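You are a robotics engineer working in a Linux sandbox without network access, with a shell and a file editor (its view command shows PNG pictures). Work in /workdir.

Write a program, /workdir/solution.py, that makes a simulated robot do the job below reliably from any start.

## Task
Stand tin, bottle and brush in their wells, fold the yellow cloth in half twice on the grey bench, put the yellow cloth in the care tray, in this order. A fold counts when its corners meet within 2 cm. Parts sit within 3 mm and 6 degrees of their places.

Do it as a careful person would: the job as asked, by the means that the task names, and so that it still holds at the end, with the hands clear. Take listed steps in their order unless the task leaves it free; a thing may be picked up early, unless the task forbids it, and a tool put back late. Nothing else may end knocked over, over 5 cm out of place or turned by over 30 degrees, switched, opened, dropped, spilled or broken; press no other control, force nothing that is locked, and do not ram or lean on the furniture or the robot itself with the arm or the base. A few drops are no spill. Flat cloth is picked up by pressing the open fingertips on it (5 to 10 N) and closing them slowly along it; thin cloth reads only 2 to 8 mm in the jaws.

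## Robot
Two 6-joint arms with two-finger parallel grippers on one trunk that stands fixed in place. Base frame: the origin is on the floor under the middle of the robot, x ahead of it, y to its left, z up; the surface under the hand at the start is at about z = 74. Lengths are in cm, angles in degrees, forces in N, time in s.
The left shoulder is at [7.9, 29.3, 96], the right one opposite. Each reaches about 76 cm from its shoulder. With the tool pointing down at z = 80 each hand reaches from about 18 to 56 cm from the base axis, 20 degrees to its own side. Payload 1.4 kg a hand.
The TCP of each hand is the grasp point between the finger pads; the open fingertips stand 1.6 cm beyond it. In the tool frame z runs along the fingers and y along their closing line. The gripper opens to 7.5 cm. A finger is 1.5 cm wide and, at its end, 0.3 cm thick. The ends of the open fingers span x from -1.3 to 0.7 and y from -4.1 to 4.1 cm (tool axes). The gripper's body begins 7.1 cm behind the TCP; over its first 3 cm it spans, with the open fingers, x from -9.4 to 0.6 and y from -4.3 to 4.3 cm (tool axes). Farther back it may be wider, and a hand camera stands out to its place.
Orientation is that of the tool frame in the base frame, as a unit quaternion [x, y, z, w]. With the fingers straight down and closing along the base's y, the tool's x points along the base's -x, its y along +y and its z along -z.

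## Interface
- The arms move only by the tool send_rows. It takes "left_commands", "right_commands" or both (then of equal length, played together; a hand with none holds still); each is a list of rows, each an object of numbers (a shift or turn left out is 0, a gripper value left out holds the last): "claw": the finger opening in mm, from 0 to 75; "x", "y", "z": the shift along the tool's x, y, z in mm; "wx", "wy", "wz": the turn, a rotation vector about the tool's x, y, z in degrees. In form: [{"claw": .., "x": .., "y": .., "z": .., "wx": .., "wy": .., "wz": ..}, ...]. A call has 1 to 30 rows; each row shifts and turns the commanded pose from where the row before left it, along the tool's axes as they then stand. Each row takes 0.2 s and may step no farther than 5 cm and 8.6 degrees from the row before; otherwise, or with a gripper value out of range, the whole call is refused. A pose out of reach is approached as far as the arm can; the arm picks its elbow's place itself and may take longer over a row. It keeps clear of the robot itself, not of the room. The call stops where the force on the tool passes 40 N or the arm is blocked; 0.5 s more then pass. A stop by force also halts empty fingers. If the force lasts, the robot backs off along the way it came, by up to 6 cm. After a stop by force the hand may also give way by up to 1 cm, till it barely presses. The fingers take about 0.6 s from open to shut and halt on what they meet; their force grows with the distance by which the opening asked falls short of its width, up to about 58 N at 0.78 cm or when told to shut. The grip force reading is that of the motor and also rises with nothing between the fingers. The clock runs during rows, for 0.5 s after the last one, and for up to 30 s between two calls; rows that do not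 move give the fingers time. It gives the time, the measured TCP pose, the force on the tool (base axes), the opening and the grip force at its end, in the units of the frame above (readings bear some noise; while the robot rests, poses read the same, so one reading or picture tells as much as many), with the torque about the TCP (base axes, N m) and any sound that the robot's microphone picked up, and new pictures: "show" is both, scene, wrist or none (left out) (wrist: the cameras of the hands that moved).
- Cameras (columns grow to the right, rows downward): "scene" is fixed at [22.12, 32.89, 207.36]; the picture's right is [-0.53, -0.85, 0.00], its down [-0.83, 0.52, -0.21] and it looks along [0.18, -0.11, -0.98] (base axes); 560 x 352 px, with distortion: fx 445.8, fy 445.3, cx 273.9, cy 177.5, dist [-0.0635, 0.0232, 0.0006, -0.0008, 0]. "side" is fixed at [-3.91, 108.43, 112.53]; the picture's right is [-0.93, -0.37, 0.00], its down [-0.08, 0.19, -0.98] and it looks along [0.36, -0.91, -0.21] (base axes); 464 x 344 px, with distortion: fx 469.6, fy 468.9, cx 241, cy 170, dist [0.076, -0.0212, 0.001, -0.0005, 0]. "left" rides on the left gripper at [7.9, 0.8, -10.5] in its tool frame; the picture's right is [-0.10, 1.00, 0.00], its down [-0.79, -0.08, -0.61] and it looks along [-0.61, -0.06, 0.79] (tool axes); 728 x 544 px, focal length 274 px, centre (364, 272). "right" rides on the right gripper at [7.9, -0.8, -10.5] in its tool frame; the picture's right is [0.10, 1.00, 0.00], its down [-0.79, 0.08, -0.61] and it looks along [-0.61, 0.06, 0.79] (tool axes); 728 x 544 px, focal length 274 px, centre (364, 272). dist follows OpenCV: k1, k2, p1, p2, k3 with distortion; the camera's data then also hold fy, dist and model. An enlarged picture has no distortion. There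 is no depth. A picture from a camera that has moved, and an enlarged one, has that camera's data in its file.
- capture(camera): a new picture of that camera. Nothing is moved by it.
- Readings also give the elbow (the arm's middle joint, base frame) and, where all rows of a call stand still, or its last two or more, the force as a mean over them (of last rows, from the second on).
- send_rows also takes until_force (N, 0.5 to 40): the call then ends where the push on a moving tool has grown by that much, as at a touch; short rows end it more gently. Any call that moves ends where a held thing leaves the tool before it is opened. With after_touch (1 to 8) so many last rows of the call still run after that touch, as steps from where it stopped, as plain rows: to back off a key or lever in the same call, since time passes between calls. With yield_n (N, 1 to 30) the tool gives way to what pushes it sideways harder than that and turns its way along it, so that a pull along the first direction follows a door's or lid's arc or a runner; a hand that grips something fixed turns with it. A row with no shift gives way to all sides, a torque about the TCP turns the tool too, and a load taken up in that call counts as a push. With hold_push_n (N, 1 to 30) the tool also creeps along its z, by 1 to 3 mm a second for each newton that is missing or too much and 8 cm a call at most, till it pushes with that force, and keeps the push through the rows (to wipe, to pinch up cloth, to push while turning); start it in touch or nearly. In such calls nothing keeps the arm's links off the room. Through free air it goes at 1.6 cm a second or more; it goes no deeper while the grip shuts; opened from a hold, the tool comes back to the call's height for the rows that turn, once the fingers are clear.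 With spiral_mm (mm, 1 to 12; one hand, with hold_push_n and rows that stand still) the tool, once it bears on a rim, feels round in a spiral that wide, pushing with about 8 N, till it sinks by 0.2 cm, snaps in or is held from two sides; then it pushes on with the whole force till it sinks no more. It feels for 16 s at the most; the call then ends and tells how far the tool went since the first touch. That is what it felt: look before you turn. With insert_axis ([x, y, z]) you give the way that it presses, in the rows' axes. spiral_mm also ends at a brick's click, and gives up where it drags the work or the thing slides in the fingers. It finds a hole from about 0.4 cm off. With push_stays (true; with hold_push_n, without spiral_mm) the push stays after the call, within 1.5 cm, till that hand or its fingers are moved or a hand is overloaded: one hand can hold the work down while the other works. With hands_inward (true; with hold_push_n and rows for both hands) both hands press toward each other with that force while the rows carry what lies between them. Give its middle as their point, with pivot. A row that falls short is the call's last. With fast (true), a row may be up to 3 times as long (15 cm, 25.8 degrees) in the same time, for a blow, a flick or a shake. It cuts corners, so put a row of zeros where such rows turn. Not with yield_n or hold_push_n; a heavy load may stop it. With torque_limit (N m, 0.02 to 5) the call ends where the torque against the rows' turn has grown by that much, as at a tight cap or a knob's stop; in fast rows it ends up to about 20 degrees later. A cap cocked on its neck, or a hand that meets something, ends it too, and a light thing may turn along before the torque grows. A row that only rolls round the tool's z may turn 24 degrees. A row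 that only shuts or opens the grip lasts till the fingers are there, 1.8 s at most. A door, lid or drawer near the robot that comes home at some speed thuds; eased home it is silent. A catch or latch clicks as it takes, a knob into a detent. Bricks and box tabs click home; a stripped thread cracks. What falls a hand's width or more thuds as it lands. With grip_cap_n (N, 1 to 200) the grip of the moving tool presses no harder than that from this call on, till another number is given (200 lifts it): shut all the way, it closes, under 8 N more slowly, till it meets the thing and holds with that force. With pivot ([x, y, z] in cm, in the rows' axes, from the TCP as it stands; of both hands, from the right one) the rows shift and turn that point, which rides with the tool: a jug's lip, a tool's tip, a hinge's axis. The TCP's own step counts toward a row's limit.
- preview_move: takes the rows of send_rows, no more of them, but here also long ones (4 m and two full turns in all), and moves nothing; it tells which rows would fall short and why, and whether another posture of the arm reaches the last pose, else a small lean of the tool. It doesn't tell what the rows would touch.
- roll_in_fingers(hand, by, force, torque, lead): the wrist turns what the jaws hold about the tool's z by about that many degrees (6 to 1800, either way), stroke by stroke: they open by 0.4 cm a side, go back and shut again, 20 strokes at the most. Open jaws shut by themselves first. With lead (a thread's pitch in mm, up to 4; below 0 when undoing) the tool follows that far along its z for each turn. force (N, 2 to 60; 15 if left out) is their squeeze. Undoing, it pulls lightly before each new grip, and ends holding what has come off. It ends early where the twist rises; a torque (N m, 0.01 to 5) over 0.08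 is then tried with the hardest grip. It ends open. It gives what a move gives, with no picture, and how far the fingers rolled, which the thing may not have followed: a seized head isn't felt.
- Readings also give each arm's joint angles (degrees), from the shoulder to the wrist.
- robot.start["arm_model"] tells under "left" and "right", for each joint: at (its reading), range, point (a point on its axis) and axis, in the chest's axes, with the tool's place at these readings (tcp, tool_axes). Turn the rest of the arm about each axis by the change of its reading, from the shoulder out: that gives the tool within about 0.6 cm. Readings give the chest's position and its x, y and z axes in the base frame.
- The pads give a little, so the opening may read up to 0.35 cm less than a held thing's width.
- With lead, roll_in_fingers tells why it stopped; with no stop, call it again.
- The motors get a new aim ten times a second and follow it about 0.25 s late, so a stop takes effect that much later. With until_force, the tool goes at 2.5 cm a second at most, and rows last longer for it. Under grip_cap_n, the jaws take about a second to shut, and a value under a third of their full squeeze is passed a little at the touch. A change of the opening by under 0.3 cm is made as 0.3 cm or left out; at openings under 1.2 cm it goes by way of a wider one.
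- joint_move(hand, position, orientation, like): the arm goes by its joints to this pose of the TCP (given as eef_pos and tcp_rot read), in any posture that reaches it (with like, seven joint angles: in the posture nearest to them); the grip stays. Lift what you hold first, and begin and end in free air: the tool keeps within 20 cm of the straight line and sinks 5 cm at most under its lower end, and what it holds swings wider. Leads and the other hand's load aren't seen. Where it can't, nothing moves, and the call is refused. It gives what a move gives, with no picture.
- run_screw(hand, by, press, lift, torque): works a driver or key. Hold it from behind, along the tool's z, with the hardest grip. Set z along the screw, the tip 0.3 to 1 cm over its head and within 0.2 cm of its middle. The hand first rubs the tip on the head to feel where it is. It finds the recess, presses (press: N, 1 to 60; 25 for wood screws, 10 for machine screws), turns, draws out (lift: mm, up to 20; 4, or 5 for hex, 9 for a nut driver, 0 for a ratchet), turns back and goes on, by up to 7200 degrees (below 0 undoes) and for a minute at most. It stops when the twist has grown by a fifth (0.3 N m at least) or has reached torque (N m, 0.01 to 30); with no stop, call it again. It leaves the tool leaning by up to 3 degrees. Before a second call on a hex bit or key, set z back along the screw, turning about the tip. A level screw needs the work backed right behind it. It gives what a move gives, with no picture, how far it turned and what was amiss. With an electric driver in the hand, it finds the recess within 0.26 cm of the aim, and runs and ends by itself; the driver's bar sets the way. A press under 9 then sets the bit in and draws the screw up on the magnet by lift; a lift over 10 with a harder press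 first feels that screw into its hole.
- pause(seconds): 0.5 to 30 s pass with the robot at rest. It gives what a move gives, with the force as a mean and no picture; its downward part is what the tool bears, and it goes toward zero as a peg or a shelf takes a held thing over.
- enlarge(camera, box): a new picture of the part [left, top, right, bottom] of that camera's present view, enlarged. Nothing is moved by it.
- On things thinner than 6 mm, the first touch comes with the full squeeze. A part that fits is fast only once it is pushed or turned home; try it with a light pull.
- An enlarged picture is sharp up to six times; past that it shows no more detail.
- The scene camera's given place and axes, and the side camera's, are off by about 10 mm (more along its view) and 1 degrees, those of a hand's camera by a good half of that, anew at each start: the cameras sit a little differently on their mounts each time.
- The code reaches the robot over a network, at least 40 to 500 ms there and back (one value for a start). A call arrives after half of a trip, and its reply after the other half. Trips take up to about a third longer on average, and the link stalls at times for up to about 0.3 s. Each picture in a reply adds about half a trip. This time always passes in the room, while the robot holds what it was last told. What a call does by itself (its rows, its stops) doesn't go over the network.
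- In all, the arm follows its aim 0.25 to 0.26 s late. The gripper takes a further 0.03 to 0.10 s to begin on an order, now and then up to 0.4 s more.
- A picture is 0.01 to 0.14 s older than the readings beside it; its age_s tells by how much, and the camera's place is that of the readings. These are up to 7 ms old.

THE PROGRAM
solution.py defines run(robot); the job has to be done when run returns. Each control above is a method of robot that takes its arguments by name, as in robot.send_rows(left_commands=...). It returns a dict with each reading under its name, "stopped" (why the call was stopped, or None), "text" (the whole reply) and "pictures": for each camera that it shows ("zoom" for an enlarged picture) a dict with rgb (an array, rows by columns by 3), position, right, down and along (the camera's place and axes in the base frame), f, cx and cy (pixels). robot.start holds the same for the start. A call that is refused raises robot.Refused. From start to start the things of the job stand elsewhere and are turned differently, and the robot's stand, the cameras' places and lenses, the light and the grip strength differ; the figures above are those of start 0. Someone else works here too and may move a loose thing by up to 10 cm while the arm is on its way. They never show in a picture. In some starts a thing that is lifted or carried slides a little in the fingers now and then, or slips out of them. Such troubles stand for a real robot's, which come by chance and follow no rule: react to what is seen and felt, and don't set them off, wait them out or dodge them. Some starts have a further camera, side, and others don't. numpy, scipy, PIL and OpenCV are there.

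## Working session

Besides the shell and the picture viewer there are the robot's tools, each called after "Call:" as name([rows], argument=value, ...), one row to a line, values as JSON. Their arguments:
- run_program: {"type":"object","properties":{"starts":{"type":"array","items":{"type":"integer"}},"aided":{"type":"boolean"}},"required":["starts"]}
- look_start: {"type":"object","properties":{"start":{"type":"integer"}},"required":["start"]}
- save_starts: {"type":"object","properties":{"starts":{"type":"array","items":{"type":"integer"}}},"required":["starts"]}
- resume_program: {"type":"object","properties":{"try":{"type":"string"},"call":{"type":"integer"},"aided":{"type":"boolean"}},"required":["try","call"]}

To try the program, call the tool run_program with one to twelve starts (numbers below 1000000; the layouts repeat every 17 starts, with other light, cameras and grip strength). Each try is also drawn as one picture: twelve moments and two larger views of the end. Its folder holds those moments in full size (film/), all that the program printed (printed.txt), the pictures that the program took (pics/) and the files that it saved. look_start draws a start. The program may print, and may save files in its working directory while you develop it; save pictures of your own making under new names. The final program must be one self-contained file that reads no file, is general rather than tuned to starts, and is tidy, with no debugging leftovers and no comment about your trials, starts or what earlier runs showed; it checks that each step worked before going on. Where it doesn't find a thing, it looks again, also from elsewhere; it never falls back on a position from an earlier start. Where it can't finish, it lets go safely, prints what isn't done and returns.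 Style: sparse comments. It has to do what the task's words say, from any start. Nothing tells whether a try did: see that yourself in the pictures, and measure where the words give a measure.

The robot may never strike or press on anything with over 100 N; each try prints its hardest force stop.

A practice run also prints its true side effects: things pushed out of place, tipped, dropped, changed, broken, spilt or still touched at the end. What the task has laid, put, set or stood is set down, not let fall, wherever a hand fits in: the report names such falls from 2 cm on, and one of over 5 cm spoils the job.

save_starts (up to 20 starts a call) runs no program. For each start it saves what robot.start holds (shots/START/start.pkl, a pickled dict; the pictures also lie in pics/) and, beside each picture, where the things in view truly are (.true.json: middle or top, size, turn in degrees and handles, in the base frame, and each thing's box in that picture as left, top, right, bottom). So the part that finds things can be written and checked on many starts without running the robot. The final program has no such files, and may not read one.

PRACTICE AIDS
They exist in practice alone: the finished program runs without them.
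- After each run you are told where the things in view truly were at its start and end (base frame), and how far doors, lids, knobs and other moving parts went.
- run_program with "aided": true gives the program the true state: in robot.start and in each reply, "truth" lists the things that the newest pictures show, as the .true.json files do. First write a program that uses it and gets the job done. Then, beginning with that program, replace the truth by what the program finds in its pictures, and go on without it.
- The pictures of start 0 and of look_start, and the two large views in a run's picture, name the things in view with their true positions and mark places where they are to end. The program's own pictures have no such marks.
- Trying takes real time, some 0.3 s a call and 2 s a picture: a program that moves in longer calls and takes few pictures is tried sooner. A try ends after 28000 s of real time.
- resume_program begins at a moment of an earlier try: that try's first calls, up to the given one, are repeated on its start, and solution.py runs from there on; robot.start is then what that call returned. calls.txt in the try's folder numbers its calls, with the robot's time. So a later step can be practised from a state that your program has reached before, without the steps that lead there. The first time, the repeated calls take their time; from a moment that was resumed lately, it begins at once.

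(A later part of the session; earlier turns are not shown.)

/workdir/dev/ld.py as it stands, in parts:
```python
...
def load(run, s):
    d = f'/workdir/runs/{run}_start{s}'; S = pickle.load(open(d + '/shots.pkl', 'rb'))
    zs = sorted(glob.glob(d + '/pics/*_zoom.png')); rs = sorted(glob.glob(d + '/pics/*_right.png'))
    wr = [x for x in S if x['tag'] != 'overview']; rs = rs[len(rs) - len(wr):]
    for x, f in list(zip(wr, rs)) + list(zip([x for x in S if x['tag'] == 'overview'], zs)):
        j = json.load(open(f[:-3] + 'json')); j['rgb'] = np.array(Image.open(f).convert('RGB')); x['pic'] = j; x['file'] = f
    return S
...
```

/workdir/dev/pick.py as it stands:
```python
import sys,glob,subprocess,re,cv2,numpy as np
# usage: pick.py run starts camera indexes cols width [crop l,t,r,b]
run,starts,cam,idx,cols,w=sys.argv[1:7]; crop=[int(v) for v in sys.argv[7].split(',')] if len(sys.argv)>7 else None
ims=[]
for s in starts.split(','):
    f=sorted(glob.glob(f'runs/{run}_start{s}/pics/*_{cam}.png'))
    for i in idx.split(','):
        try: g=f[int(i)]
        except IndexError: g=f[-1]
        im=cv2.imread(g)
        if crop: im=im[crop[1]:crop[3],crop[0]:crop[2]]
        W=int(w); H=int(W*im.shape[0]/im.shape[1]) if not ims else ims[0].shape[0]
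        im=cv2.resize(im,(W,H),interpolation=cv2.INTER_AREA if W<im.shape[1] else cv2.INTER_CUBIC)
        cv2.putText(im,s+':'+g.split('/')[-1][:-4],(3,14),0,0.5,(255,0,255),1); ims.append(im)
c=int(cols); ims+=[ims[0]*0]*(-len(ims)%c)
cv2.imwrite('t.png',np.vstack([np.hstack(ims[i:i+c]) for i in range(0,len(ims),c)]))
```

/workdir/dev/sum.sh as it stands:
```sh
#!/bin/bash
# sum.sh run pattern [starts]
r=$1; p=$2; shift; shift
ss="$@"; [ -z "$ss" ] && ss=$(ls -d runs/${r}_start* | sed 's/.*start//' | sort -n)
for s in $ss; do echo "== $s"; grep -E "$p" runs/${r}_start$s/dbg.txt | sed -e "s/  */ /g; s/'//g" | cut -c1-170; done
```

View /workdir/t.png

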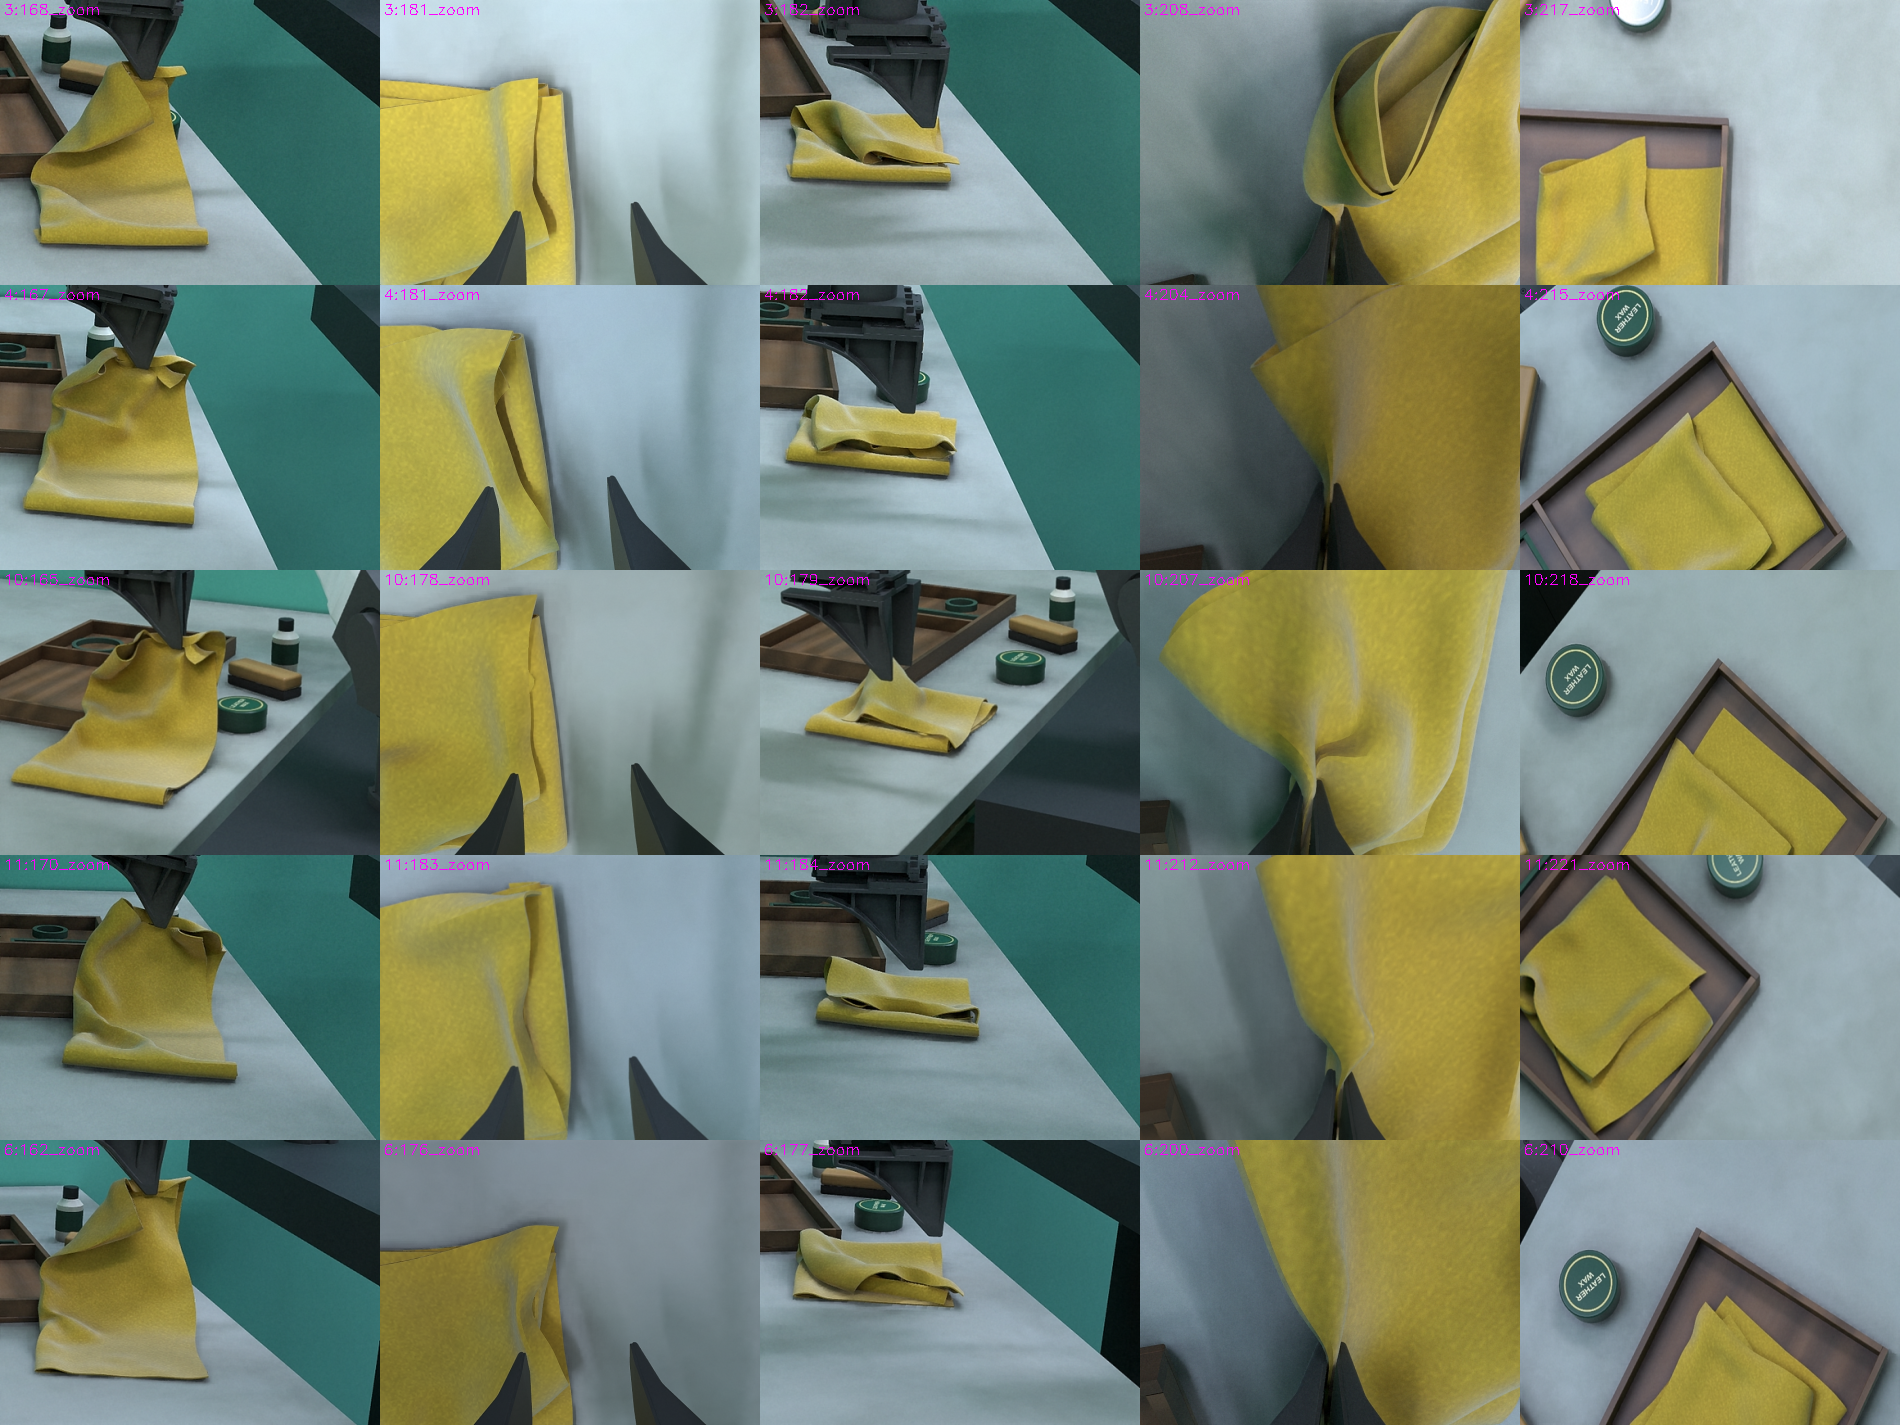

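```bash
cd /workdir; sed -n '/the second fold/,$p' bak/src_e/i_folding.py; for r in 032 034 035; do echo "#### $r"; dev/sum.sh $r '^[A-Z]' | sed -e 's/[][(),{}:]//g' | tr -d "'" | grep -v -E '^(CLOTH_CORNER|FIND_|TAKE_CORN)' | cut -c1-170 | head -70; done
```

```text
# ---------------------------------------------------------------- the second fold

OVERHANG, END_INSET, FLAP, SLANT = 2.5, 5.5, 1.6, 45
DRAG_FORCE, DRAG_LEAN, PULL, SKEW, CREASE_INSET, CREASE_DEPTH = 5, 0, True, 12, 2.2, 3.4


def slanted(point, way, slant, lean):
    """The fingertips at a point, closing along a way and slanting toward it."""
    return tip_pose(point, turn(slant * np.cross(way, UP)) @ pointing(bearing(way) + 90, lean))


def take_crease(rig, arm, point, inward, yaw, thickness):
    """Pinches up all layers at this point of a crease. Returns the hand's pose, or None."""
    pose = scoop_pose(arm, point, inward, yaw, CREASE_DEPTH, thickness, range(0, 36, 5))
    hover(rig, {arm: pose}, 4, CREASE_DEPTH + 0.7)
    rig.settle([arm], 0.2, 0.7, 2)
    along = np.cross(UP, inward)
    side = fit_side(cloth_outline(rig.look(arm), 0.7), point - 8 * along, point + 8 * along, 2)
    if side:
        pose = shifted(pose, crossing(side, (point, inward)) - point)
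    press = Press(rig, {arm: pose}, 7)
    press.shut({arm: inward})
    press.rise(2.5)
    if arm.opening > CLOTH_HELD:
        return press.poses[arm]
    rig.grip([arm], [2, 4, 4])
    return None


def pull_to_edge(rig, strip, edge):
    """Pulls the strip by its crease until its left end stands out over the bench's edge."""
    arm, right, corner = rig.left, strip.right, strip.corners[0]
    pose = take_crease(rig, arm, strip.corners[3] + CREASE_INSET * right, -strip.far, bearing(right), 0.15)
    if pose is None:
        return strip.middle, right
    point, rotation = on_bench(tip_of(pose)), turn([0, 0, -bearing(right)]) @ pose[:3, :3]
    for step in range(10):
        far = np.cross(UP, right)
        view = rig.look(arm)
        side = fit_side(cloth_outline(view, 0.3), corner + 2 * right, corner + 24 * right, 4)
        right = side[1] if side else right
        seen = cloth_corner(view, corner, -unit(right + far), 4, 0.3)
        corner = corner if seen is None else seen
        side = bench_edge(view, edge - 14 * AHEAD, edge + 14 * AHEAD, 2.5) if point[1] > edge[1] - 7 else None
        edge = side[0] if side else edge
        missing = edge[1] + OVERHANG - (corner + END_INSET * np.cross(UP, right))[1]
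        if missing < 0.4:
            break
        # The strip swings in behind the pull; going outward as well turns it back.
        ahead = min(missing, 7)
        shift = ahead * LEFT + np.clip((bearing(right) + 90 + 1.2 * ahead - SKEW) / 2.5, 0, 0.7 * ahead) * AHEAD
        point, corner = point + shift, corner + shift
        rig.move({arm: [carried(arm, turn([0, 0, bearing(right)]) @ rotation, point + 2 * UP)]}, step=1.0)
    rig.move({arm: [shifted(arm.pose, -1.0 * UP)]})
    rig.grip([arm], [1.5, 3, 4, 4])
    rig.move({arm: [raised(arm, arm.pose, 8)]}, step=1.2)
    return corner + strip.length / 2 * right + strip.width / 2 * np.cross(UP, right), right


def drag(rig, point, way, distance):
    """Drags the strip under the fingertips, their straight backs leading."""
    arm = rig.left
    yaw = max(bearing(-way), arm.toward(point + distance * way) - 100) if way[1] > 0 else 0
    pose = carried(arm, pointing(yaw, DRAG_LEAN), on_bench(point, 0.3))
    hover(rig, {arm: pose}, 3, 0)
    press, count = Press(rig, {arm: pose}, DRAG_FORCE), int(distance / 4.2) + 1
    for step in range(count):
        press.adjust(0.0)
        press.glide({arm: distance / count * way}, (0.2, 0.4, 0.6, 0.8, 1, 1))
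    press.rise(3)


def bring_to_edge(rig, middle, size, edge):
    """Brings the strip's left end out over the bench's edge. Returns the strip and that edge."""
    arm, x, length, right = rig.left, middle[0], None, -LEFT
    for stroke in range(12):
        strip = see_sheet(rig, arm, middle, size, size / 2, 4.0, bearing(right) + 90)
        if strip.corners[0, 1] > edge[1] - 4:
            side = bench_edge(rig.look(arm), edge - 14 * AHEAD, edge + 14 * AHEAD, 3)
            edge = side[0] if side else edge
        # An end that droops is out of sight; the other end then tells where it is.
        length = strip.length if length is None else length
        end = strip.corners[0] + END_INSET * strip.far
        missing = OVERHANG + edge[1] - end[1] - max(length - strip.length - 0.7, 0) * (not PULL)
        if -0.7 < missing < 0.7 or PULL and missing < 0.7:
            return strip, (edge, AHEAD)
        if PULL and missing > 4:
            middle, right = pull_to_edge(rig, strip, edge)
        else:
            way = np.sign(missing) * unit(LEFT + np.clip((x - strip.middle[0]) / 10, -0.15, 0.15) * (not PULL) * AHEAD)
            distance = min(abs(missing), 12) * (1 if missing > 0 else 2) + 0.3
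            drag(rig, strip.middle + 4 * way, way, distance)
            middle = strip.middle + 0.7 * distance * way
    raise Unfinished("the cloth could not be brought to the bench's edge")


def take_end(rig, strip, edge):
    """Grips both layers of the strip's end where it stands out. Returns the hand's lean and inset, or None."""
    arm, way = rig.left, strip.right
    root = crossing(edge, (strip.corners[0] + END_INSET * strip.far, way))
    overhang = (root - strip.corners[0]) @ way

    def under(out, height, opening=7.2):
        """The pose with the lower fingertip this far out from the bench's edge and this high."""
        upward = way * np.cos(np.radians(slant)) + UP * np.sin(np.radians(slant))
        return slanted(root - out * way + height * UP + opening / 2 * upward, way, slant, lean)

    for slant, lean in [(slant, lean) for slant in range(SLANT, 24, -5) for lean in range(0, 26, 5)]:
        if all(arm.reaches(under(*stop), 0.5) for stop in ((overhang + 1, 2.5), (overhang + 1, -2), (1, 0.5, 0))):
            break
    else:
        raise Unfinished("the bench's edge is out of reach")
    rig.move({arm: [under(overhang - 2, 9), under(overhang + 1, 2.5)]}, opening=7.2)
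    rig.settle([arm], 0.2, 0.7, 2)
    corner = cloth_corner(rig.look(arm), strip.corners[0], -unit(way + strip.far), 3, 0.4)
    if corner is not None:
        root = root + (corner - strip.corners[0]) @ strip.far * strip.far
    deep, out = min(1.8, 7.2 * np.sin(np.radians(slant)) - 1.5), max(overhang - FLAP - 0.4, 0.5)
    rig.move({arm: [under(overhang + 1, -deep), under(out + 0.5, -deep)]}, step=1.2, rest=1)
    rig.move({arm: [under(out + 0.5, -0.3), under(out, 0.5)]}, step=0.6)
    openings = list(np.arange(6.6, 1.2, -0.6)) + [0] * 4
    rig.play({arm: [arm.aim_for(under(out, 0.5, max(opening, 0.3))) for opening in openings]}, {arm: openings})
    if CLOTH_HELD < arm.opening < 0.6:
        return lean
    rig.grip([arm], [2, 4, 6, 7.2, 7.2])
    rig.move({arm: [under(overhang + 2, 0), under(overhang + 2, 6)]}, step=1.0)
    return None


def lay_in_four(rig, strip, lean, place, way):
    """Lets the strip hang, lays its lower half from this place along a way, and brings the held half back."""
    arm, drop, slant = rig.left, strip.length - FLAP, 40

    def follow(point, way, path, **options):
        poses = [slanted(point + out * way + height * UP, way, slant, lean) for out, height, slant in path]
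        rig.move({arm: [carried(arm, pose[:3, :3], tip_of(pose)) for pose in poses]}, **options)

    follow(on_bench(tip_of(arm.pose)), strip.right, [(1.5, 5, 30), (7, 15, 15), (17, 25, 0)], step=1.2, rest=0)
    follow(place, way, [(-11, drop + 3, 0)], step=1.5, rest=6)
    # Dragging the free end a little way draws its corners out flat.
    follow(place, way, [(-8.5, drop - 0.2, 0), (-3, drop - 4, 0), (3, drop - 6, 0), (11, drop - 6, 0)], step=1.2, rest=0)
    far, end, seen = np.cross(UP, way), place + FLAP * way, False
    for stop, radius in (((15, drop - 13.5, 0), 8), ((8, 9.5, 15), 5), ((4, 6, 30), 3)):
        follow(end, way, [stop], step=1.0)
        view = rig.look(arm)
        corner = cloth_corner(view, end - END_INSET * far - FLAP * way, -unit(way + far), radius, 0.4)
        if corner is not None:
            side = fit_side(cloth_outline(view, 0.4), corner + 0.5 * far, corner + 14 * far, 1.5)
            far = side[1] if side and radius > 3 else far
            way, seen = np.cross(far, UP), True
            end = corner + END_INSET * far + FLAP * way
    if not seen:
        raise Unfinished("the strip's free end was not seen")
    follow(end, way, [(2, 4, slant), (0.4, 2.2, slant), (0, 1.2, slant)], step=0.8)
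    rig.settle([arm], 0.15, 1.0, 2)
    let_end_go(rig, end + 1.2 * UP, way, slant, lean)
    return end + 5.5 * way + (strip.width / 2 - END_INSET) * far, way


def let_end_go(rig, point, way, slant, lean):
    """Lifts the upper finger off the held end, and draws the lower one out from under it."""
    arm, upward = rig.left, way * np.cos(np.radians(slant)) + UP * np.sin(np.radians(slant))
    openings = [1.3, 2, 2.7, 3.4, 4.1, 4.5, 4.5]
    rig.play({arm: [arm.aim_for(slanted(point + opening / 2 * upward, way, slant, lean)) for opening in openings]},
             {arm: openings})
    rig.move({arm: [slanted(point + 2.25 * upward - out * way + height * UP, way, slant, lean)
                    for out, height in ((4.5, 0.5), (6, 6))]}, step=0.6)


def fold_again(rig, middle, size, place, way):
    """Folds the strip so that its ends meet at this place. Returns the stack's middle and way."""
    park(rig, rig.right)
    edge = find_edge(rig, on_bench([middle[0], 52]), LEFT, 14, 0)
    for attempt in range(4):
        strip, side = bring_to_edge(rig, middle, size, edge)
        lean = take_end(rig, strip, side)
        if lean is not None:
            return lay_in_four(rig, strip, lean, place, way)
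        middle = strip.middle
    raise Unfinished("the cloth could not be folded a second time")


# ---------------------------------------------------------------- laying the cloth in the tray

LIFT = 17


def lay_in_tray(rig, middle, way, size):
    arm = rig.right
    park(rig, rig.left)
    for attempt in range(3):
        stack = see_sheet(rig, arm, middle, size / 2, size / 2, ahead=bearing(way) + 90)
        pose = take_crease(rig, arm, stack.corners[1:3].mean(0), -stack.right, bearing(stack.far), 0.6)
        if pose is not None:
            break
    else:
        raise Unfinished("the folded cloth could not be picked up")
    way, drop = -rig.tray[:3, 1], stack.length - 1.5
    rotation = turn([0, 0, bearing(way) - bearing(stack.right)]) @ pose[:3, :3]
    start = apply(rig.tray, np.r_[CLOTH_BAY, TRAY_FLOOR]) - stack.length / 2 * way
    if LIFT > 12:
        rig.move({arm: [raised(arm, shifted(pose, -out * stack.right), height) for out, height in ((3, 9), (9, drop + 4))]}, step=1.2, rest=0)
        path = [(-2.5, drop + 4), (-2.5, drop + 1), (0, drop - 0.3), (3.5, drop - 2.2), (drop - 2.5, 4.5), (drop, 1.8)]
    else:
        path = [(-3, LIFT), (drop / 2, LIFT), (drop - 2, 4), (drop, 1.8)]
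    rig.move({arm: [carried(arm, rotation, start + out * way + height * UP) for out, height in path]}, step=1.2)
    rig.settle([arm], 0.2, 1.0, 2)
    rig.grip([arm], [1.5, 3, 4, 4])
    rig.move({arm: [raised(arm, shifted(arm.pose, 0.5 * way), 14)]}, step=1.2)


def do_cloth(rig):
    x = max(find_edge(rig, on_bench([27, 22]), -AHEAD, 12, -70)[0] + 3.5, 30)
    rim = apply(rig.tray, rectangle(TRAY_HALF, 2)[0] @ np.eye(3)[:2])[:, 1].max()
    # The first fold lies as far to the left as the right arm reaches.
    foot = rig.right.foot
    y = max(rim + 3.5, min(foot[1] + np.sqrt(max(55.5 ** 2 - (x + 15 - foot[0]) ** 2, 900)) - CORNER_INSET, 5))
    middle, size = fold_once(rig, on_bench([x, y + 15]))
    way = np.r_[heading(-80), 0]
    middle, way = fold_again(rig, middle, size, on_bench([x + END_INSET - 1, max(rim + 4.5, -2) + 15]), way)
    lay_in_tray(rig, middle, way, size)
#### 032
== 1
V 1 2.6 inset 4.5 flap 2.6 apex 9 roll 45 roll2 40 h 1.2 k 1
SLID wanted -5.45 -3.96 -4.88 -4.37 got -5.11 -4.09 -3.91 -3.89
TAKE1 0 w 0.23 0.23 0.3 2.5 4.0 -0.5 -2.1 3.7
HANG1 -1.7 2.7 3.4 0.8 -1.9 2.1
HALF1 -18.6 2.5 0.1 -18.6 -2.9 0.1
GAPS1 held -0.2 -0.1 0.5 0.7 0.6 0.7 free 0.5 -0.1 0.1 -0.5 -0.1 0.1 max 30.2
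DRAG 10 6 1 8.0 0.36
DRAG 4 3 1 8.5 0.42
DRAG 4 6 3 8.1 0.42
DRAG -6 6 1 8.0 0.42
DRAG 1.5 6 1 8.0 0.29
DRAG 4 6 1 8.0 0.31
DRAG 10 6 1 5.4 0.61
DRAG 4 3 1 2.8 0.85
DRAG 4 6 3 0.3 0.00
OVER wanted 23.5 got 23.3 dir -101 held 2.4 0.5 2.5 0.  pairs 0.1 -0.2 0.4 -0.6 0.7 0.6 0.1 -0.1 0.5 -0.5 0.6 0.6
ROLL 45
TAKE2 w 3.78 under -1.5 -4.5 0.5 -1.7 -4.5 0.0 shut -2.4 -4.7 0.5 -2.5 -4.5 -0.2 flap 2.76 2.62 None
NEAR2 held 4.9 -2.4 5.5 2.3 -3.2 8.5 free -0.4 0.3 0.6 0.2 -0.4 0.1
DOWN2 held 1.6 1.0 1.9 0.1 0.0 4.2 free 0.7 -0.1 0.4 1.3 -0.7 0.1 tip -2.7 3.2 1.1  2.3 -1.4 -0.1
GAPS2 held 1.1 1.0 1.6 0.0 -0.2 1.4 free 0.9 -0.1 0.4 1.4 -0.7 0.1 max 2.3
PAT2 held 1.1 1.1 1.7 -0.1 -0.1 1.4 free 0.9 -0.0 0.4 1.4 -0.7 0.1 max 2.4
== 2
V 2 2.0 inset 7.0 flap 2.6 apex 9 roll 45 roll2 40 h 1.2 k 2
SLID wanted -10.12 -5.68 -8.5 -6.13 got -8.35 -4.69 -7.05 -4.28
TAKE1 0 w 0.26 0.28 -0.3 2.1 4.0 -0.2 -1.7 3.7
HANG1 -0.4 2.8 3.7 0.2 -1.5 2.2
HALF1 -18.7 1.9 0.1 -19.7 -2.5 0.1
GAPS1 held -0.5 -0.0 0.2 0.9 0.5 0.9 free 0.3 0.0 0.1 -0.9 0.1 0.1 max 30.2
DRAG 4 3 1 9.1 0.49
DRAG 4 6 3 8.3 0.39
DRAG -6 6 1 8.2 0.39
DRAG 1.5 6 1 8.4 0.26
DRAG 4 6 1 8.5 0.16
DRAG 10 6 1 8.8 0.27
DRAG 4 3 1 5.5 0.25
DRAG 4 6 3 3.1 0.53
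DRAG -6 6 1 1.5 0.83
OVER wanted 24.7 got 22.3 dir -76 held 0.1 0.1 0.2 0.1 pairs 0.0 -0.5 0.1 -0.6 0.9 0.8 -0.1 -0.7 0.0 -0.6 1.0 0.8
ROLL 40
TAKE2 w 0.17 under -1.9 -7.4 0.1 -1.8 -6.6 0.1 shut -1.6 -7.1 0.1 -1.6 -6.7 0.1 flap 1.85 1.85 None
NEAR2 held 2.9 -4.3 0.7 -13.6 -10.1 0.1 free -0.2 0.6 0.9 0.4 -0.5 0.1
DOWN2 held -0.4 1.6 1.5 -15.9 -3.6 0.1 free 0.1 0.2 0.7 0.7 -0.7 0.1 tip -2.2 7.1 1.1 -2.9 0.7 0.9
GAPS2 held -0.8 1.0 1.5 -16.4 -3.6 0.1 free -0.5 -0.3 0.7 0.1 -1.3 0.1 max 16.7
PAT2 held -0.8 1.0 1.5 -16.4 -3.6 0.1 free -0.5 -0.3 0.7 0.1 -1.3 0.1 max 16.7
== 3
V 3 2.6 inset 2.5 flap 3.4 apex 9 roll 45 roll2 40 h 1.2 k 3
SLID wanted -5.79 -4.17 -6.98 -4.6  got -5.71 -4.08 -6.01 -3.68
TAKE1 0 w 0.28 0.22 0.3 2.6 3.9 -0.5 -2.4 3.7
HANG1 1.6 3.3 3.3 0.4 -1.9 2.0
HALF1 -17.8 3.2 0.1 -18.8 -2.3 0.1
GAPS1 held -0.2 -0.2 0.6 0.6 0.5 0.9 free 0.5 0.0 0.1 -0.2 -0.1 0.1 max 30.3
DRAG 4 6 3 8.1 0.42
DRAG -6 6 1 8.1 0.45
DRAG 1.5 6 1 8.1 0.33
DRAG 4 6 1 8.3 0.40
DRAG 10 6 1 7.5 0.39
DRAG 4 3 1 4.4 0.68
DRAG 4 6 3 1.7 0.73
DRAG -6 6 1 0.6 0.48
DRAG 1.5 6 1 0.1 0.00
OVER wanted 20.8 got 20.3 dir -99 held  2.9 0.5 3. -0.1 pairs 0.2 -0.2 0.5 -0.5 0.6 0.8 0.1 -0.2 0.6 -0.5 0.6 0.8
ROLL 45
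TAKE2 w 0.25 under -2.5 -2.6 0.5 -2.6 -2.4 -0.1 shut -1.3 -3.2 2.7 -1.6 -2.1 1.5 flap 2.17 1.65 None
NEAR2 held 2.2 -2.5 7.1 1.7 -1.8 6.8 free 1.2 1.1 0.7 1.7 0.4 0.1
DOWN2 held 0.4 -0.5 3.1 -0.1 0.4 2.8 free 0.8 -0.1 0.3 1.0 0.2 0.1 tip -1.9 2.4 1.1 -0.2 0.3 1.3
GAPS2 held 1.2 -0.9 1.1 0.5 0.1 0.8 free 0.9 -0.4 0.1 1.1 0.1 0.1 max 1.4
PAT2 held 1.2 -0.9 1.1 0.5 0.1 0.8 free 0.9 -0.4 0.1 1.1 0.1 0.1 max 1.4
== 4
#### 034
== 1
V 1 6.5 17 35
LAY_IN_TWO True -0.2 -0.5 0.2 0.7 0.4 0.5
DRAG F 5 L 0 want 24.8 seen 6.6 went 11.6 got -0.0 4.6 way 81 aside 0.7 dir -96 20
DRAG F 5 L 0 want 20.9 seen 21.4 went 21.1 got 0.7 6.7 way 81 aside 2.7 dir -110 20
DRAG F 5 L 0 want 16.4 seen 15.6 went 27.7 got 2.9 10.9 way 80 aside 3.2 dir -132 32
UNFINISHED the cloth was not seen lying as it should
== 3
V 3 6.5 8 40
LAY_IN_TWO True -0.5 -0.5 0.3 1.0 0.2 0.6
DRAG F 5 L 0 want 21.5 seen 7.6 went 12.6 got 0.6 4.7 way 80 aside 1.8 dir -100 19
DRAG F 5 L 0 want 17.7 seen 7.2 went 12.6 got 0.4 4.5 way 85 aside 3.1 dir -108 20
DRAG F 5 L 0 want 14.7 seen 14.7 went 15.7 got 1.6 7.1 way 81 aside 3.2 dir -115 23
UNFINISHED the cloth was not seen lying as it should
== 4
V 4 4.5 17 35
LAY_IN_TWO True -0.4 -0.6 0.1 0.9 0.3 0.7
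DRAG F 5 L 0 want 21.5 seen 7.1 went 12.7 got 0.6 4.2 way 79 aside 0.8 dir -98 17
DRAG F 5 L 0 want 18.0 seen 11.1 went 17.9 got 0.4 5.9 way 86 aside 3.1 dir -112 18
DRAG F 5 L 0 want 13.5 seen 13.9 went 14.7 got 1.2 6.3 way 82 aside 3.2 dir -121 23
UNFINISHED the cloth was not seen lying as it should
== 6
V 6 4.5 8 40
LAY_IN_TWO True -0.5 -0.5 0.5 0.9 0.5 0.5
DRAG F 5 L 0 want 26.4 seen 7.6 went 12.3 got 0.7 5.0 way 80 aside 1.1 dir -98 19
DRAG F 5 L 0 want 22.1 seen 11.9 went 17.1 got 0.7 7.4 way 87 aside 3.1 dir -111 19
DRAG F 5 L 0 want 16.2 seen 15.0 went 26.9 got 3.5 10.6 way 90 aside 3.4 dir -129 31
UNFINISHED the cloth was not seen lying as it should
== 8
V 8 4.5 17 30
LAY_IN_TWO True -0.3 -0.5 0.2 0.8 0.2 0.5
DRAG F 5 L 0 want 26.5 seen 3.2 went 12.8 got 1.1 9.3 way 83 aside -0.2 dir -91 18
DRAG F 5 L 0 want 17.2 seen 3.0 went 12.1 got -1.7 9.8 way 97 aside 0.5 dir -91 18
DRAG F 5 L 0 want 7.4 seen 7.8 went 8.4 got 0.4 3.5 way 79 aside 0.4 dir -94 14
DRAG F 5 L 0 want 4.1 seen 4.4 went 4.7 got 0.2 3.2 way 85 aside 1.7 dir -95 17
DRAG F 5 L 0 want 1.0 seen 1.2 went 1.1 got 0.1 0.8 way 90 aside 1.7 dir -94 16
BRING_TO_EDGE true over 3.8 0.3 3.8 -1.4 seen 2.3 dir -94 29.4 14.4 -0.4 -0.0 1.7 0.8 0.1 0.5
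TAKE_END lean 5 w 0.26 tool 5.2 2.3 -1.5 4.1 1.3 -2.4
DOWN2 held -2.9 -1.7 0.1 -2.8 -1.0 1.8 free 2.5 1.6 0.1 -2.5 -1.6 0.1 tip -0.2 2.7 1.2 dir -77
LAY_IN_FOUR TLTRBL 0.0 -1.6 0.1 5.0 3.1 0.1 -0.2 -0.1 0.3 max 6.9
UNFINISHED the cloth was not seen lying as it should
== 9
V 9 6.5 17 40
UNFINISHED a place is out of the left arms reach
== 13
V 13 6.5 17 35
UNFINISHED the cloth is out of the left arms reach
== 14
V 14 4.5 8 30
LAY_IN_TWO True -0.6 -0.6 0.2 1.0 -0.0 0.5
DRAG F 5 L 0 want 22.9 seen 7.8 went 12.9 got 0.4 5.2 way 78 aside 0.9 dir -96 16
DRAG F 5 L 0 want 18.0 seen 3.5 went 12.8 got 0.2 5.8 way 83 aside 2.9 dir -106 18
DRAG F 5 L 0 want 13.6 seen 7.7 went 12.3 got 0.8 5.2 way 81 aside 3.1 dir -116 16
DRAG F 5 L 0 want 9.9 seen 8.6 went 20.4 got 1.2 7.0 way 82 aside 3.4 dir -124 27
UNFINISHED the cloth was not seen lying as it should
#### 035
== 0
V 0 True 5 17 0 12
UNFINISHED the cloth is out of the left arms reach
== 1
V 1 False 5 17 0 12
LAY_IN_TWO True -0.7 -0.7 0.1 0.6 0.3 0.6
DRAG F 5 L 0 want 12.3 went 11.7 got 0.7 7.0 way 85 dir -93 -0.8 -0.6 0.0 0.6 0.3 0.6
DRAG F 5 L 0 want 12.3 went 11.7 got 0.4 3.1 way 88 dir -95 -0.7 -0.6 0.0 0.6 0.3 0.6
DRAG F 5 L 0 want 12.3 went 11.5 got -0.0 3.5 way 90 dir -100 -0.8 -0.5 0.0 0.7 0.2 0.7
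DRAG F 5 L 0 want 10.1 went 9.6 got 0.2 3.9 way 90 dir -102 -0.8 -0.5 0.1 0.6 0.2 0.8
DRAG F 5 L 0 want 6.2 went 5.3 got 0.4 3.4 way 90 dir -104 -0.8 -0.4 0.1 0.7 0.2 0.8
DRAG F 5 L 0 want 3.0 went 2.4 got -0.0 2.1 way 93 dir -105 -0.7 -0.4 0.8 0.6 0.1 0.7
DRAG F 5 L 0 want 1.8 went 1.1 got 0.0 0.8 way 92 dir -105 -0.7 0.1 1.8 0.7 0.1 0.7
BRING_TO_EDGE true over 4.7 -0.1 4.5 -1.9 seen 3.2 dir -105 29.4 14.5 -0.7 0.1 1.8 0.7 0.1 0.7
TAKE_END lean 25 w 0.25 tool 2.7 2.3 -2.7 1.6 1.2 -3.0
DOWN2 held -1.6 1.4 0.9 -1.1 2.0 2.3 free 0.5 -0.3 0.1 -0.5 0.3 0.3 tip 1.2 4.5 1.1 dir -76
LAY_IN_FOUR TLTRBL -1.1 -0.4 0.8 1.0 -0.5 0.1 -1.1 1.0 0.1 max 2.6
TAKE_CREASE True 0.33 TLTRBL -0.6 -0.8 0.2 1.0 -0.4 0.1 -1.1 0.6 0.1 max 2.4
LAY_IN_TRAY TLTRBL -2.4 -3.8 0.7 3.6 2.3 0.7 -2.4 -2.7 0.8 max 8.6 at -6.5 10.6 0.7
== 2
V 2 True 6.5 17 -8 12
LAY_IN_TWO True -0.5 -0.6 0.3 1.2 0.1 0.5
TAKE_CREASE True 0.25 -1.1 -0.0 0.0 1.1 0.0 0.5
UNFINISHED a place is out of the left arms reach
== 3
V 3 False 6.5 17 -8 12
LAY_IN_TWO True -0.4 -0.6 0.1 0.9 0.3 1.1
DRAG F 5 L -8 want 12.3 went 12.0 got 0.9 6.2 way 84 dir -94 -0.4 -0.5 0.1 0.9 0.4 0.9
DRAG F 5 L -8 want 12.3 went 12.2 got 0.2 3.2 way 89 dir -97 -0.4 -0.5 0.1 0.9 0.3 0.9
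DRAG F 5 L -8 want 12.3 went 12.2 got 1.0 3.8 way 88 dir -100 -0.3 -0.4 0.2 1.0 0.2 0.8
DRAG F 5 L -8 want 8.4 went 7.9 got 0.0 2.8 way 95 dir -100 -0.3 -0.3 0.2 0.9 0.3 0.8
DRAG F 5 L -8 want 5.4 went 5.2 got -0.1 2.8 way 95 dir -101 -0.3 -0.3 0.4 0.9 0.2 0.9
DRAG F 5 L -8 want 2.6 went 2.4 got 0.1 1.9 way 95 dir -101 -0.3 0.1 1.7 0.9 0.3 0.9
BRING_TO_EDGE true over 4.5 0.2 4.4 -1.5 seen 3.6 dir -101 29.4 14.6 -0.3 0.1 1.7 0.9 0.3 0.9
TAKE_END lean 20 w 0.25 tool 4.7 2.4 -3.4 4.1 2.2 -3.5
DOWN2 held -2.0 0.4 0.6 -2.2 1.0 1.6 free 0.7 -0.2 0.1 -0.7 0.2 0.3 tip 0.9 6.2 1.1 dir -80
LAY_IN_FOUR TLTRBL -1.1 -1.2 0.1 1.3 -0.5 0.1 -1.7 0.3 0.1 max 3.1
TAKE_CREASE True 0.34 TLTRBL -0.7 -1.7 0.1 1.3 -0.4 0.1 -1.2 0.0 0.1 max 2.6
LAY_IN_TRAY TLTRBL -0.7 -2.1 0.7 1.2 0.7 0.7 -1.0 0.3 0.7 max 3.4 at -4.3 12.9 0.8
== 4
V 4 True 5 8 0 20
LAY_IN_TWO True -0.2 -0.4 0.3 1.0 0.5 0.7
TAKE_CREASE True 0.82 -0.2 0.2 0.1 0.9 0.5 0.5
PULL_TO_EDGE dir -78 seen -85 corner 29.7 2.1 -0.5 -0.1 0.4 0.5 0.7 0.8 0.6
BRING_TO_EDGE true over 2.5 0.0 2.1 -0.5 seen 2.7 dir -78 28.6 14.7 -0.1 0.4 0.5 0.7 0.8 0.6
TAKE_END lean 10 w 0.24 tool 4.4 0.6 -3.1 3.9 0.6 -2.7
DOWN2 held -1.2 -0.2 2.7 -1.3 0.6 2.1 free 1.3 -0.0 0.1 -1.3 0.0 0.1 tip 0.7 4.5 1.2 dir -82
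LAY_IN_FOUR TLTRBL 0.2 -0.6 0.4 2.5 0.0 0.1 -0.1 0.1 0.2 max 2.6
TAKE_CREASE True 0.36 TLTRBL 1.8 -0.3 0.5 2.4 0.3 0.1 0.6 0.3 0.4 max 2.5
LAY_IN_TRAY TLTRBL 2.8 -0.7 1.1 2.2 -0.1 0.7 1.6 0.2 1.1 max 2.9 at -6.8 14.4 0.9
== 6
V 6 True 6.5 8 -8 20
LAY_IN_TWO True 0.4 -0.4 0.7 0.4 0.4 1.5
TAKE_CREASE True 0.24 1.0 0.3 0.2 0.4 0.5 1.4
UNFINISHED a place is out of the left arms reach
== 7
V 7 False 6.5 8 -8 20
LAY_IN_TWO True -2.9 1.8 1.3 1.1 -0.9 4.8
DRAG F 5 L -8 want 12.3 went 13.1 got 0.9 9.0 way 81 dir -101 -2.4 2.2 1.1 2.1 -1.0 4.1
DRAG F 5 L -8 want 12.3 went 12.8 got 1.7 6.3 way 81 dir -113 -1.8 2.7 1.1 0.4 -1.8 4.5
DRAG F 5 L -8 want 12.0 went 12.3 got 1.8 8.4 way 81 dir -121 1.0 -2.3 0.4 0.0 -3.4 3.3
UNFINISHED the cloth was not seen lying as it should
== 8
V 8 True 5 17 0 12
LAY_IN_TWO True -0.8 -0.7 0.1 0.4 0.3 0.5
TAKE_CREASE True 0.24 -0.9 -0.3 0.1 0.4 0.2 0.4
PULL_TO_EDGE dir -86 seen -82 corner 45.1 3.0 -2.3 -0.7 0.8 2.6 0.5 0.3 0.4
BRING_TO_EDGE true over 3.8 0.3 3.0 -2.3 seen 1.8 dir -84 28.9 15.0 -0.7 0.8 2.6 0.5 0.3 0.4
TAKE_END lean 15 w 0.29 tool 3.2 2.1 -4.1 1.2 0.2 0.2
DOWN2 held -4.0 -1.7 3.7 -0.5 1.3 1.0 free 3.4 1.7 0.1 -3.4 -1.7 0.2 tip -0.6 2.4 1.2 dir -72
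```

```bash
cd /workdir; python3 - <<'E'
import json,glob
f=sorted(glob.glob('shots/0/pics/*scene*.true.json'))[0]
for t in json.load(open(f)) if isinstance(json.load(open(f)),list) else json.load(open(f)).get('things',[]):
    if 'cloth' in t['name'] or 'tray' in t['name']: print(json.dumps(t))
E
ls runs/042_start0; tail -30 runs/042_start0/printed.txt
```

```text
{"name": "yellow cloth", "centre": [41.6, 27.6, 74.1], "corners": [[53.9, 10.4, 74.1], [58.4, 40.3, 74.1], [28.5, 45.5, 74.1], [23.9, 15.6, 74.1]], "top_z": 74.2, "own_corners": [[28.5, 45.5, 74.1], [23.9, 15.6, 74.1], [53.9, 10.4, 74.1], [58.4, 40.3, 74.1]], "lies_open": 1.0, "box": [184, 156, 298, 289]}
{"name": "care tray", "top": [47.5, -7.0, 74.6], "size": [20.0, 19.4], "yaw": -90.0}
{"name": "wooden care tray", "centre": [47.5, -14.2, 75.2], "size": [36.0, 21.0, 2.4], "yaw": -90.0, "tilt": 0, "foot_top_z": [74.0, 76.4], "box": [287, 74, 409, 188]}
calls.txt
dbg.txt
film
film.png
pics
printed.txt
solution.py
```

```bash
cd /workdir; sed -n '/the second fold/,/laying the cloth in the tray/p' runs/038_start8/solution.py | cut -c1-170; tail -8 runs/038_start8/solution.py; for r in 038 039; do echo "#### $r"; dev/sum.sh $r '^[A-Z]' | sed -e 's/[][(),{}:]//g' | tr -d "'" | grep -v -E '^(CLOTH_CORNER|FIND_|TAKE_CORN|LAY_IN_TWO|LAY_IN_TRAY)' | cut -c1-150 | head -40; done
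```

```text
# ---------------------------------------------------------------- the second fold

END_INSET, END_DEPTH, END_RISE, END_FORCE, FLAP, SLANT = 2.8, 3.7, 0.3, 12, 3.2, 30


def slanted(point, way, slant, lean=0.0):
    """The fingertips at a point, closing along a way and slanting toward it."""
    return tip_pose(point, turn(slant * np.cross(way, UP)) @ pointing(bearing(way) + 90, lean))


def take_edge(rig, arm, sheet, inset, depth, rise, force):
    """Pinches up all layers of a sheet's right side, this far from its near corner. Returns whether they are held."""
    corner, inward, along = sheet.corners[1], -sheet.right, sheet.far
    for look in (True, False):
        pose = scoop_pose(arm, corner + inset * along, inward, bearing(along), depth, rise, range(0, 41, 5))
        if look:
            hover(rig, {arm: pose}, 4, depth + 0.7)
            rig.settle([arm], 0.2, 0.7, 2)
            view = rig.look(arm)
            seen = cloth_corner(view, corner, -unit(inward + along), 3, 0.3) if inset < 5 else None
            corner = corner if seen is None else seen
            point = corner + inset * along
            side = fit_side(cloth_outline(view, 0.3), point - 4 * along, point + 4 * along, 2)
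            if side:
                corner = corner + crossing(side, (point, inward)) - point
    press = Press(rig, {arm: pose}, force)
    press.shut({arm: inward})
    press.rise(3)
    return arm.opening > CLOTH_HELD


def lay_in_four(rig, strip, crease):
    """Pulls the held right end until the strip's middle is at this y, and lays it on the left end."""
    arm, right, half = rig.left, strip.right, strip.length / 2

    def follow(point, path, **options):
        poses = [slanted(point + out * right + height * UP, right, slant) for out, height, slant in path]
        rig.move({arm: [carried(arm, pose[:3, :3], tip_of(pose)) for pose in poses]}, **options)

    pull = max(strip.middle[1] - crease, 0)
    corner = strip.corners[0] + pull * right
    end = corner + END_INSET * strip.far + FLAP * right
    if pull > 0:
        follow(end, [(2 * half - 2 * FLAP - pull - 1, 6, 0), (2 * half - 2 * FLAP - 3.5, 8, 0)], step=1.2, rest=2)
    for stop, radius in (((12, 9.5, 10), 6), ((4.5, 6.5, 20), 3)):
        follow(end, [stop], step=1.2)
        view, far = rig.look(arm), np.cross(UP, right)
        seen = cloth_corner(view, corner, -unit(right + far), radius, 0.3)
        corner = corner if seen is None else seen
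        side = fit_side(cloth_outline(view, 0.3), corner + 0.5 * far, corner + 14 * far, 1.5)
        right = np.cross(side[1], UP) if side and radius > 3 else right
        end = corner + END_INSET * np.cross(UP, right) + FLAP * right
    if seen is None:
        raise Unfinished("the strip's left end was not seen")
    follow(end, [(1.5, 3.8, SLANT), (0.3, 2.2, SLANT), (0, 1.2, SLANT)], step=0.8)
    rig.settle([arm], 0.15, 1.0, 2)
    let_end_go(rig, arm, right)
    return corner + half / 2 * right + strip.width / 2 * np.cross(UP, right), right


def let_end_go(rig, arm, way):
    """Lifts the upper finger off the held end, and draws the lower one out from under it."""
    pose = arm.as_true(arm.goal, arm.errors)
    upward = pose[:3, 1] * np.sign(pose[:3, 1] @ way)
    openings = [1.3, 2, 2.7, 3.4, 4.1, 4.5, 4.5, 4.5, 4.5]
    rig.play({arm: [arm.aim_for(shifted(pose, opening / 2 * upward)) for opening in openings]}, {arm: openings})
    UNHOOKED(rig)
    rig.move({arm: [shifted(pose, 2.25 * upward - out * way + height * UP) for out, height in ((4.5, 0.8), (6, 7))]}, step=0.6)


def UNHOOKED(rig):
    pass


def fold_again(rig, middle, size, crease):
    """Folds the strip so that its crease lies near this y. Returns the stack's middle and its crease's side."""
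    park(rig, rig.right)
    for attempt in range(4):
        strip = see_sheet(rig, rig.left, middle, size, size / 2, 4.0)
        if take_edge(rig, rig.left, strip, END_INSET, END_DEPTH, END_RISE, END_FORCE):
            return lay_in_four(rig, strip, crease)
        middle = strip.middle
    raise Unfinished("the cloth could not be folded a second time")


# ---------------------------------------------------------------- laying the cloth in the tray
def begin(robot):
    k = layout(robot); rig = setup(robot); rig.k = k; RIG.append(rig); TC(); return rig, k
@guarded
def run(robot):
    rig, extra = load_state(robot); RIG.append(rig)
    C = TC(); middle = on_bench(C.mean(0) + 7.5 * AHEAD)
    middle, right = fold_again(rig, middle, 30.3, max(left_rim(rig) + 4.5, -2))
    lay_in_tray(rig, middle, right, 30.3)
#### 038
== 8
TAKE_EDGE True 0.42 from tip 1.5 -1.0 3.6 1.0 -2.1 2.1
DOWN2 TLTRBR 0.2 -0.4 0.3 3.9 1.6 3.2 4.5 0.4 2.0 max 5.3 tip 3.5 2.5 1.1 dir -93
UNHOOKED TLTRBR 0.3 -0.3 0.1 3.1 0.5 4.6 4.0 -0.1 3.5 max 5.5
LAY_IN_FOUR TLTRBR 0.2 -0.3 0.1 -0.2 0.6 2.7 2.1 0.3 3.3 max 3.8 crease 1.3 wanted -0.3
TAKE_EDGE True 0.75 TLTRBR 0.2 -0.3 0.1 -0.1 0.7 2.7 2.8 0.8 3.2 max 4.3
#### 039
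== 0
V 0 0 left 3.0 right 1.6
UNFINISHED the cloth is out of the left arms reach
== 1
V 0.6 0 left 3.0 right 1.6
LANDED -0.7 -0.6 1.2 -0.4
RES B l top-0.3 w 0.27 in -1.7 -1.2 up 0.2 -3.7 r top+0.9 w 0.29 in -0.5 -0.9 up 3.4 -0.2
RES D l top-0.7 w 0.2 in 0.1 -0.8 up -0.2 -2.5 r top-0.5 w 0.27 in -0.2 -1.0 up 3.3 0.5
RES F l top-2.0 w 0.0 in -0.7 1.5 up -2.9 -3.5 r top-0.4 w 0.0 in -2.8 0.0 up -4.0 -4.0
== 2
V -0.6 0 left 3.0 right 1.6
LANDED -1.5 0.5 1.9 0.4
RES C l top+1.5 w 0.0 in 1.0 -0.6 up -3.8 -3.8 r top-0.7 w 0.23 in -1.0 -1.3 up -1.1 -1.9
RES E l top+1.5 w 0.11 in -0.9 -0.2 up -0.8 0.9 r top-1.2 w 0.19 in -1.2 -2.1 up -0.9 -3.4
RES A l top+2.5 w 0.14 in -1.4 -0.3 up -2.3 1.6 r top-1.7 w 0.2 in -0.2 -3.4 up -0.3 -4.1
== 3
V 0 0.8 left 3.0 right 1.6
LANDED -1.2 -0.1 1.8 -0.1
RES D l top+0.4 w 0.34 in -1.6 -1.7 up 2.5 0.3 r top+0.4 w 0.39 in -1.3 -0.6 up -0.2 -0.9
RES F l top-0.3 w 0.0 in -0.0 0.2 up -2.4 -3.1 r top-0.3 w 0.17 in -1.0 -2.7 up 0.1 -4.3
RES B l top-0.0 w 0.42 in -0.9 -0.6 up 0.8 0.5 r top-0.2 w 0.36 in -1.3 -1.2 up 2.6 -0.6
== 4
V 0.6 0.8 left 3.0 right 1.6
LANDED -0.5 -0.6 1.1 -0.4
RES E l top-0.4 w 0.18 in 0.5 -3.0 up 0.8 -3.5 r top+1.3 w 0.0 in -4.2 -4.9 up -4.0 -4.1
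RES A l top-0.4 w 0.18 in -0.0 -2.3 up 1.3 -3.5 r top+0.9 w 0.0 in -0.4 -1.3 up -2.2 -2.2
RES C l top-0.3 w 0.16 in -0.3 -0.5 up -0.5 -3.7 r top+1.0 w 0.0 in 2.5 -0.8 up -1.7 -1.7
== 5
V -0.6 0.8 left 3.0 right 1.6
LANDED -0.9 -0.9 0.3 -0.8
RES F l top+0.7 w 0.18 in -2.7 -1.5 up -3.4 -0.5 r top-0.2 w 0.14 in -1.9 -3.4 up 0.4 -4.0
RES B l top+0.3 w 0.22 in -2.5 -1.0 up -0.1 -0.2 r top-0.4 w 0.18 in -1.8 -4.8 up 0.5 -3.9
RES D l top+0.3 w 0.25 in -2.4 -0.7 up 0.3 1.5 r top-0.3 w 0.18 in -1.5 -1.0 up 0.1 -3.9
== 6
V 0 0 left 2.3 right 2.3
LANDED 0.0 -0.5 1.7 -0.3
RES A l top+0.6 w 0.14 in -1.6 -1.2 up -3.0 -3.5 r top+0.2 w 0.24 in -0.5 -0.8 up -1.0 -1.7
RES D l top-0.6 w 0.24 in -1.3 -2.6 up 1.5 -3.6 r top+0.5 w 1.39 in -1.6 -2.4 up -4.0 -4.0
RES A l top-2.5 w 0.27 in -0.8 -0.1 up 1.3 -3.1 r top+0.7 w 0.27 in -0.6 -0.4 up 0.4 0.1
== 7
```

```bash
cd /workdir; ls runs | grep -E '^03[678]' | tr '\n' ' '; ls runs/038_start8/pics | grep png | tr '\n' ' '; python3 dev/pick.py 038 8 zoom -7,-6,-5,-4,-3,-2 3 560
```

```text
036_start0 036_start1 036_start10 036_start11 036_start2 036_start3 036_start4 036_start5 036_start6 036_start7 036_start8 036_start9 037_start8 038_start8 101_zoom.png 108_left.png 114_left.png 134_zoom.png 138_left.png 140_left.png 145_zoom.png 147_zoom.png 150_zoom.png 151_zoom.png 157_right.png 164_right.png 179_zoom.png 188_zoom.png 
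```

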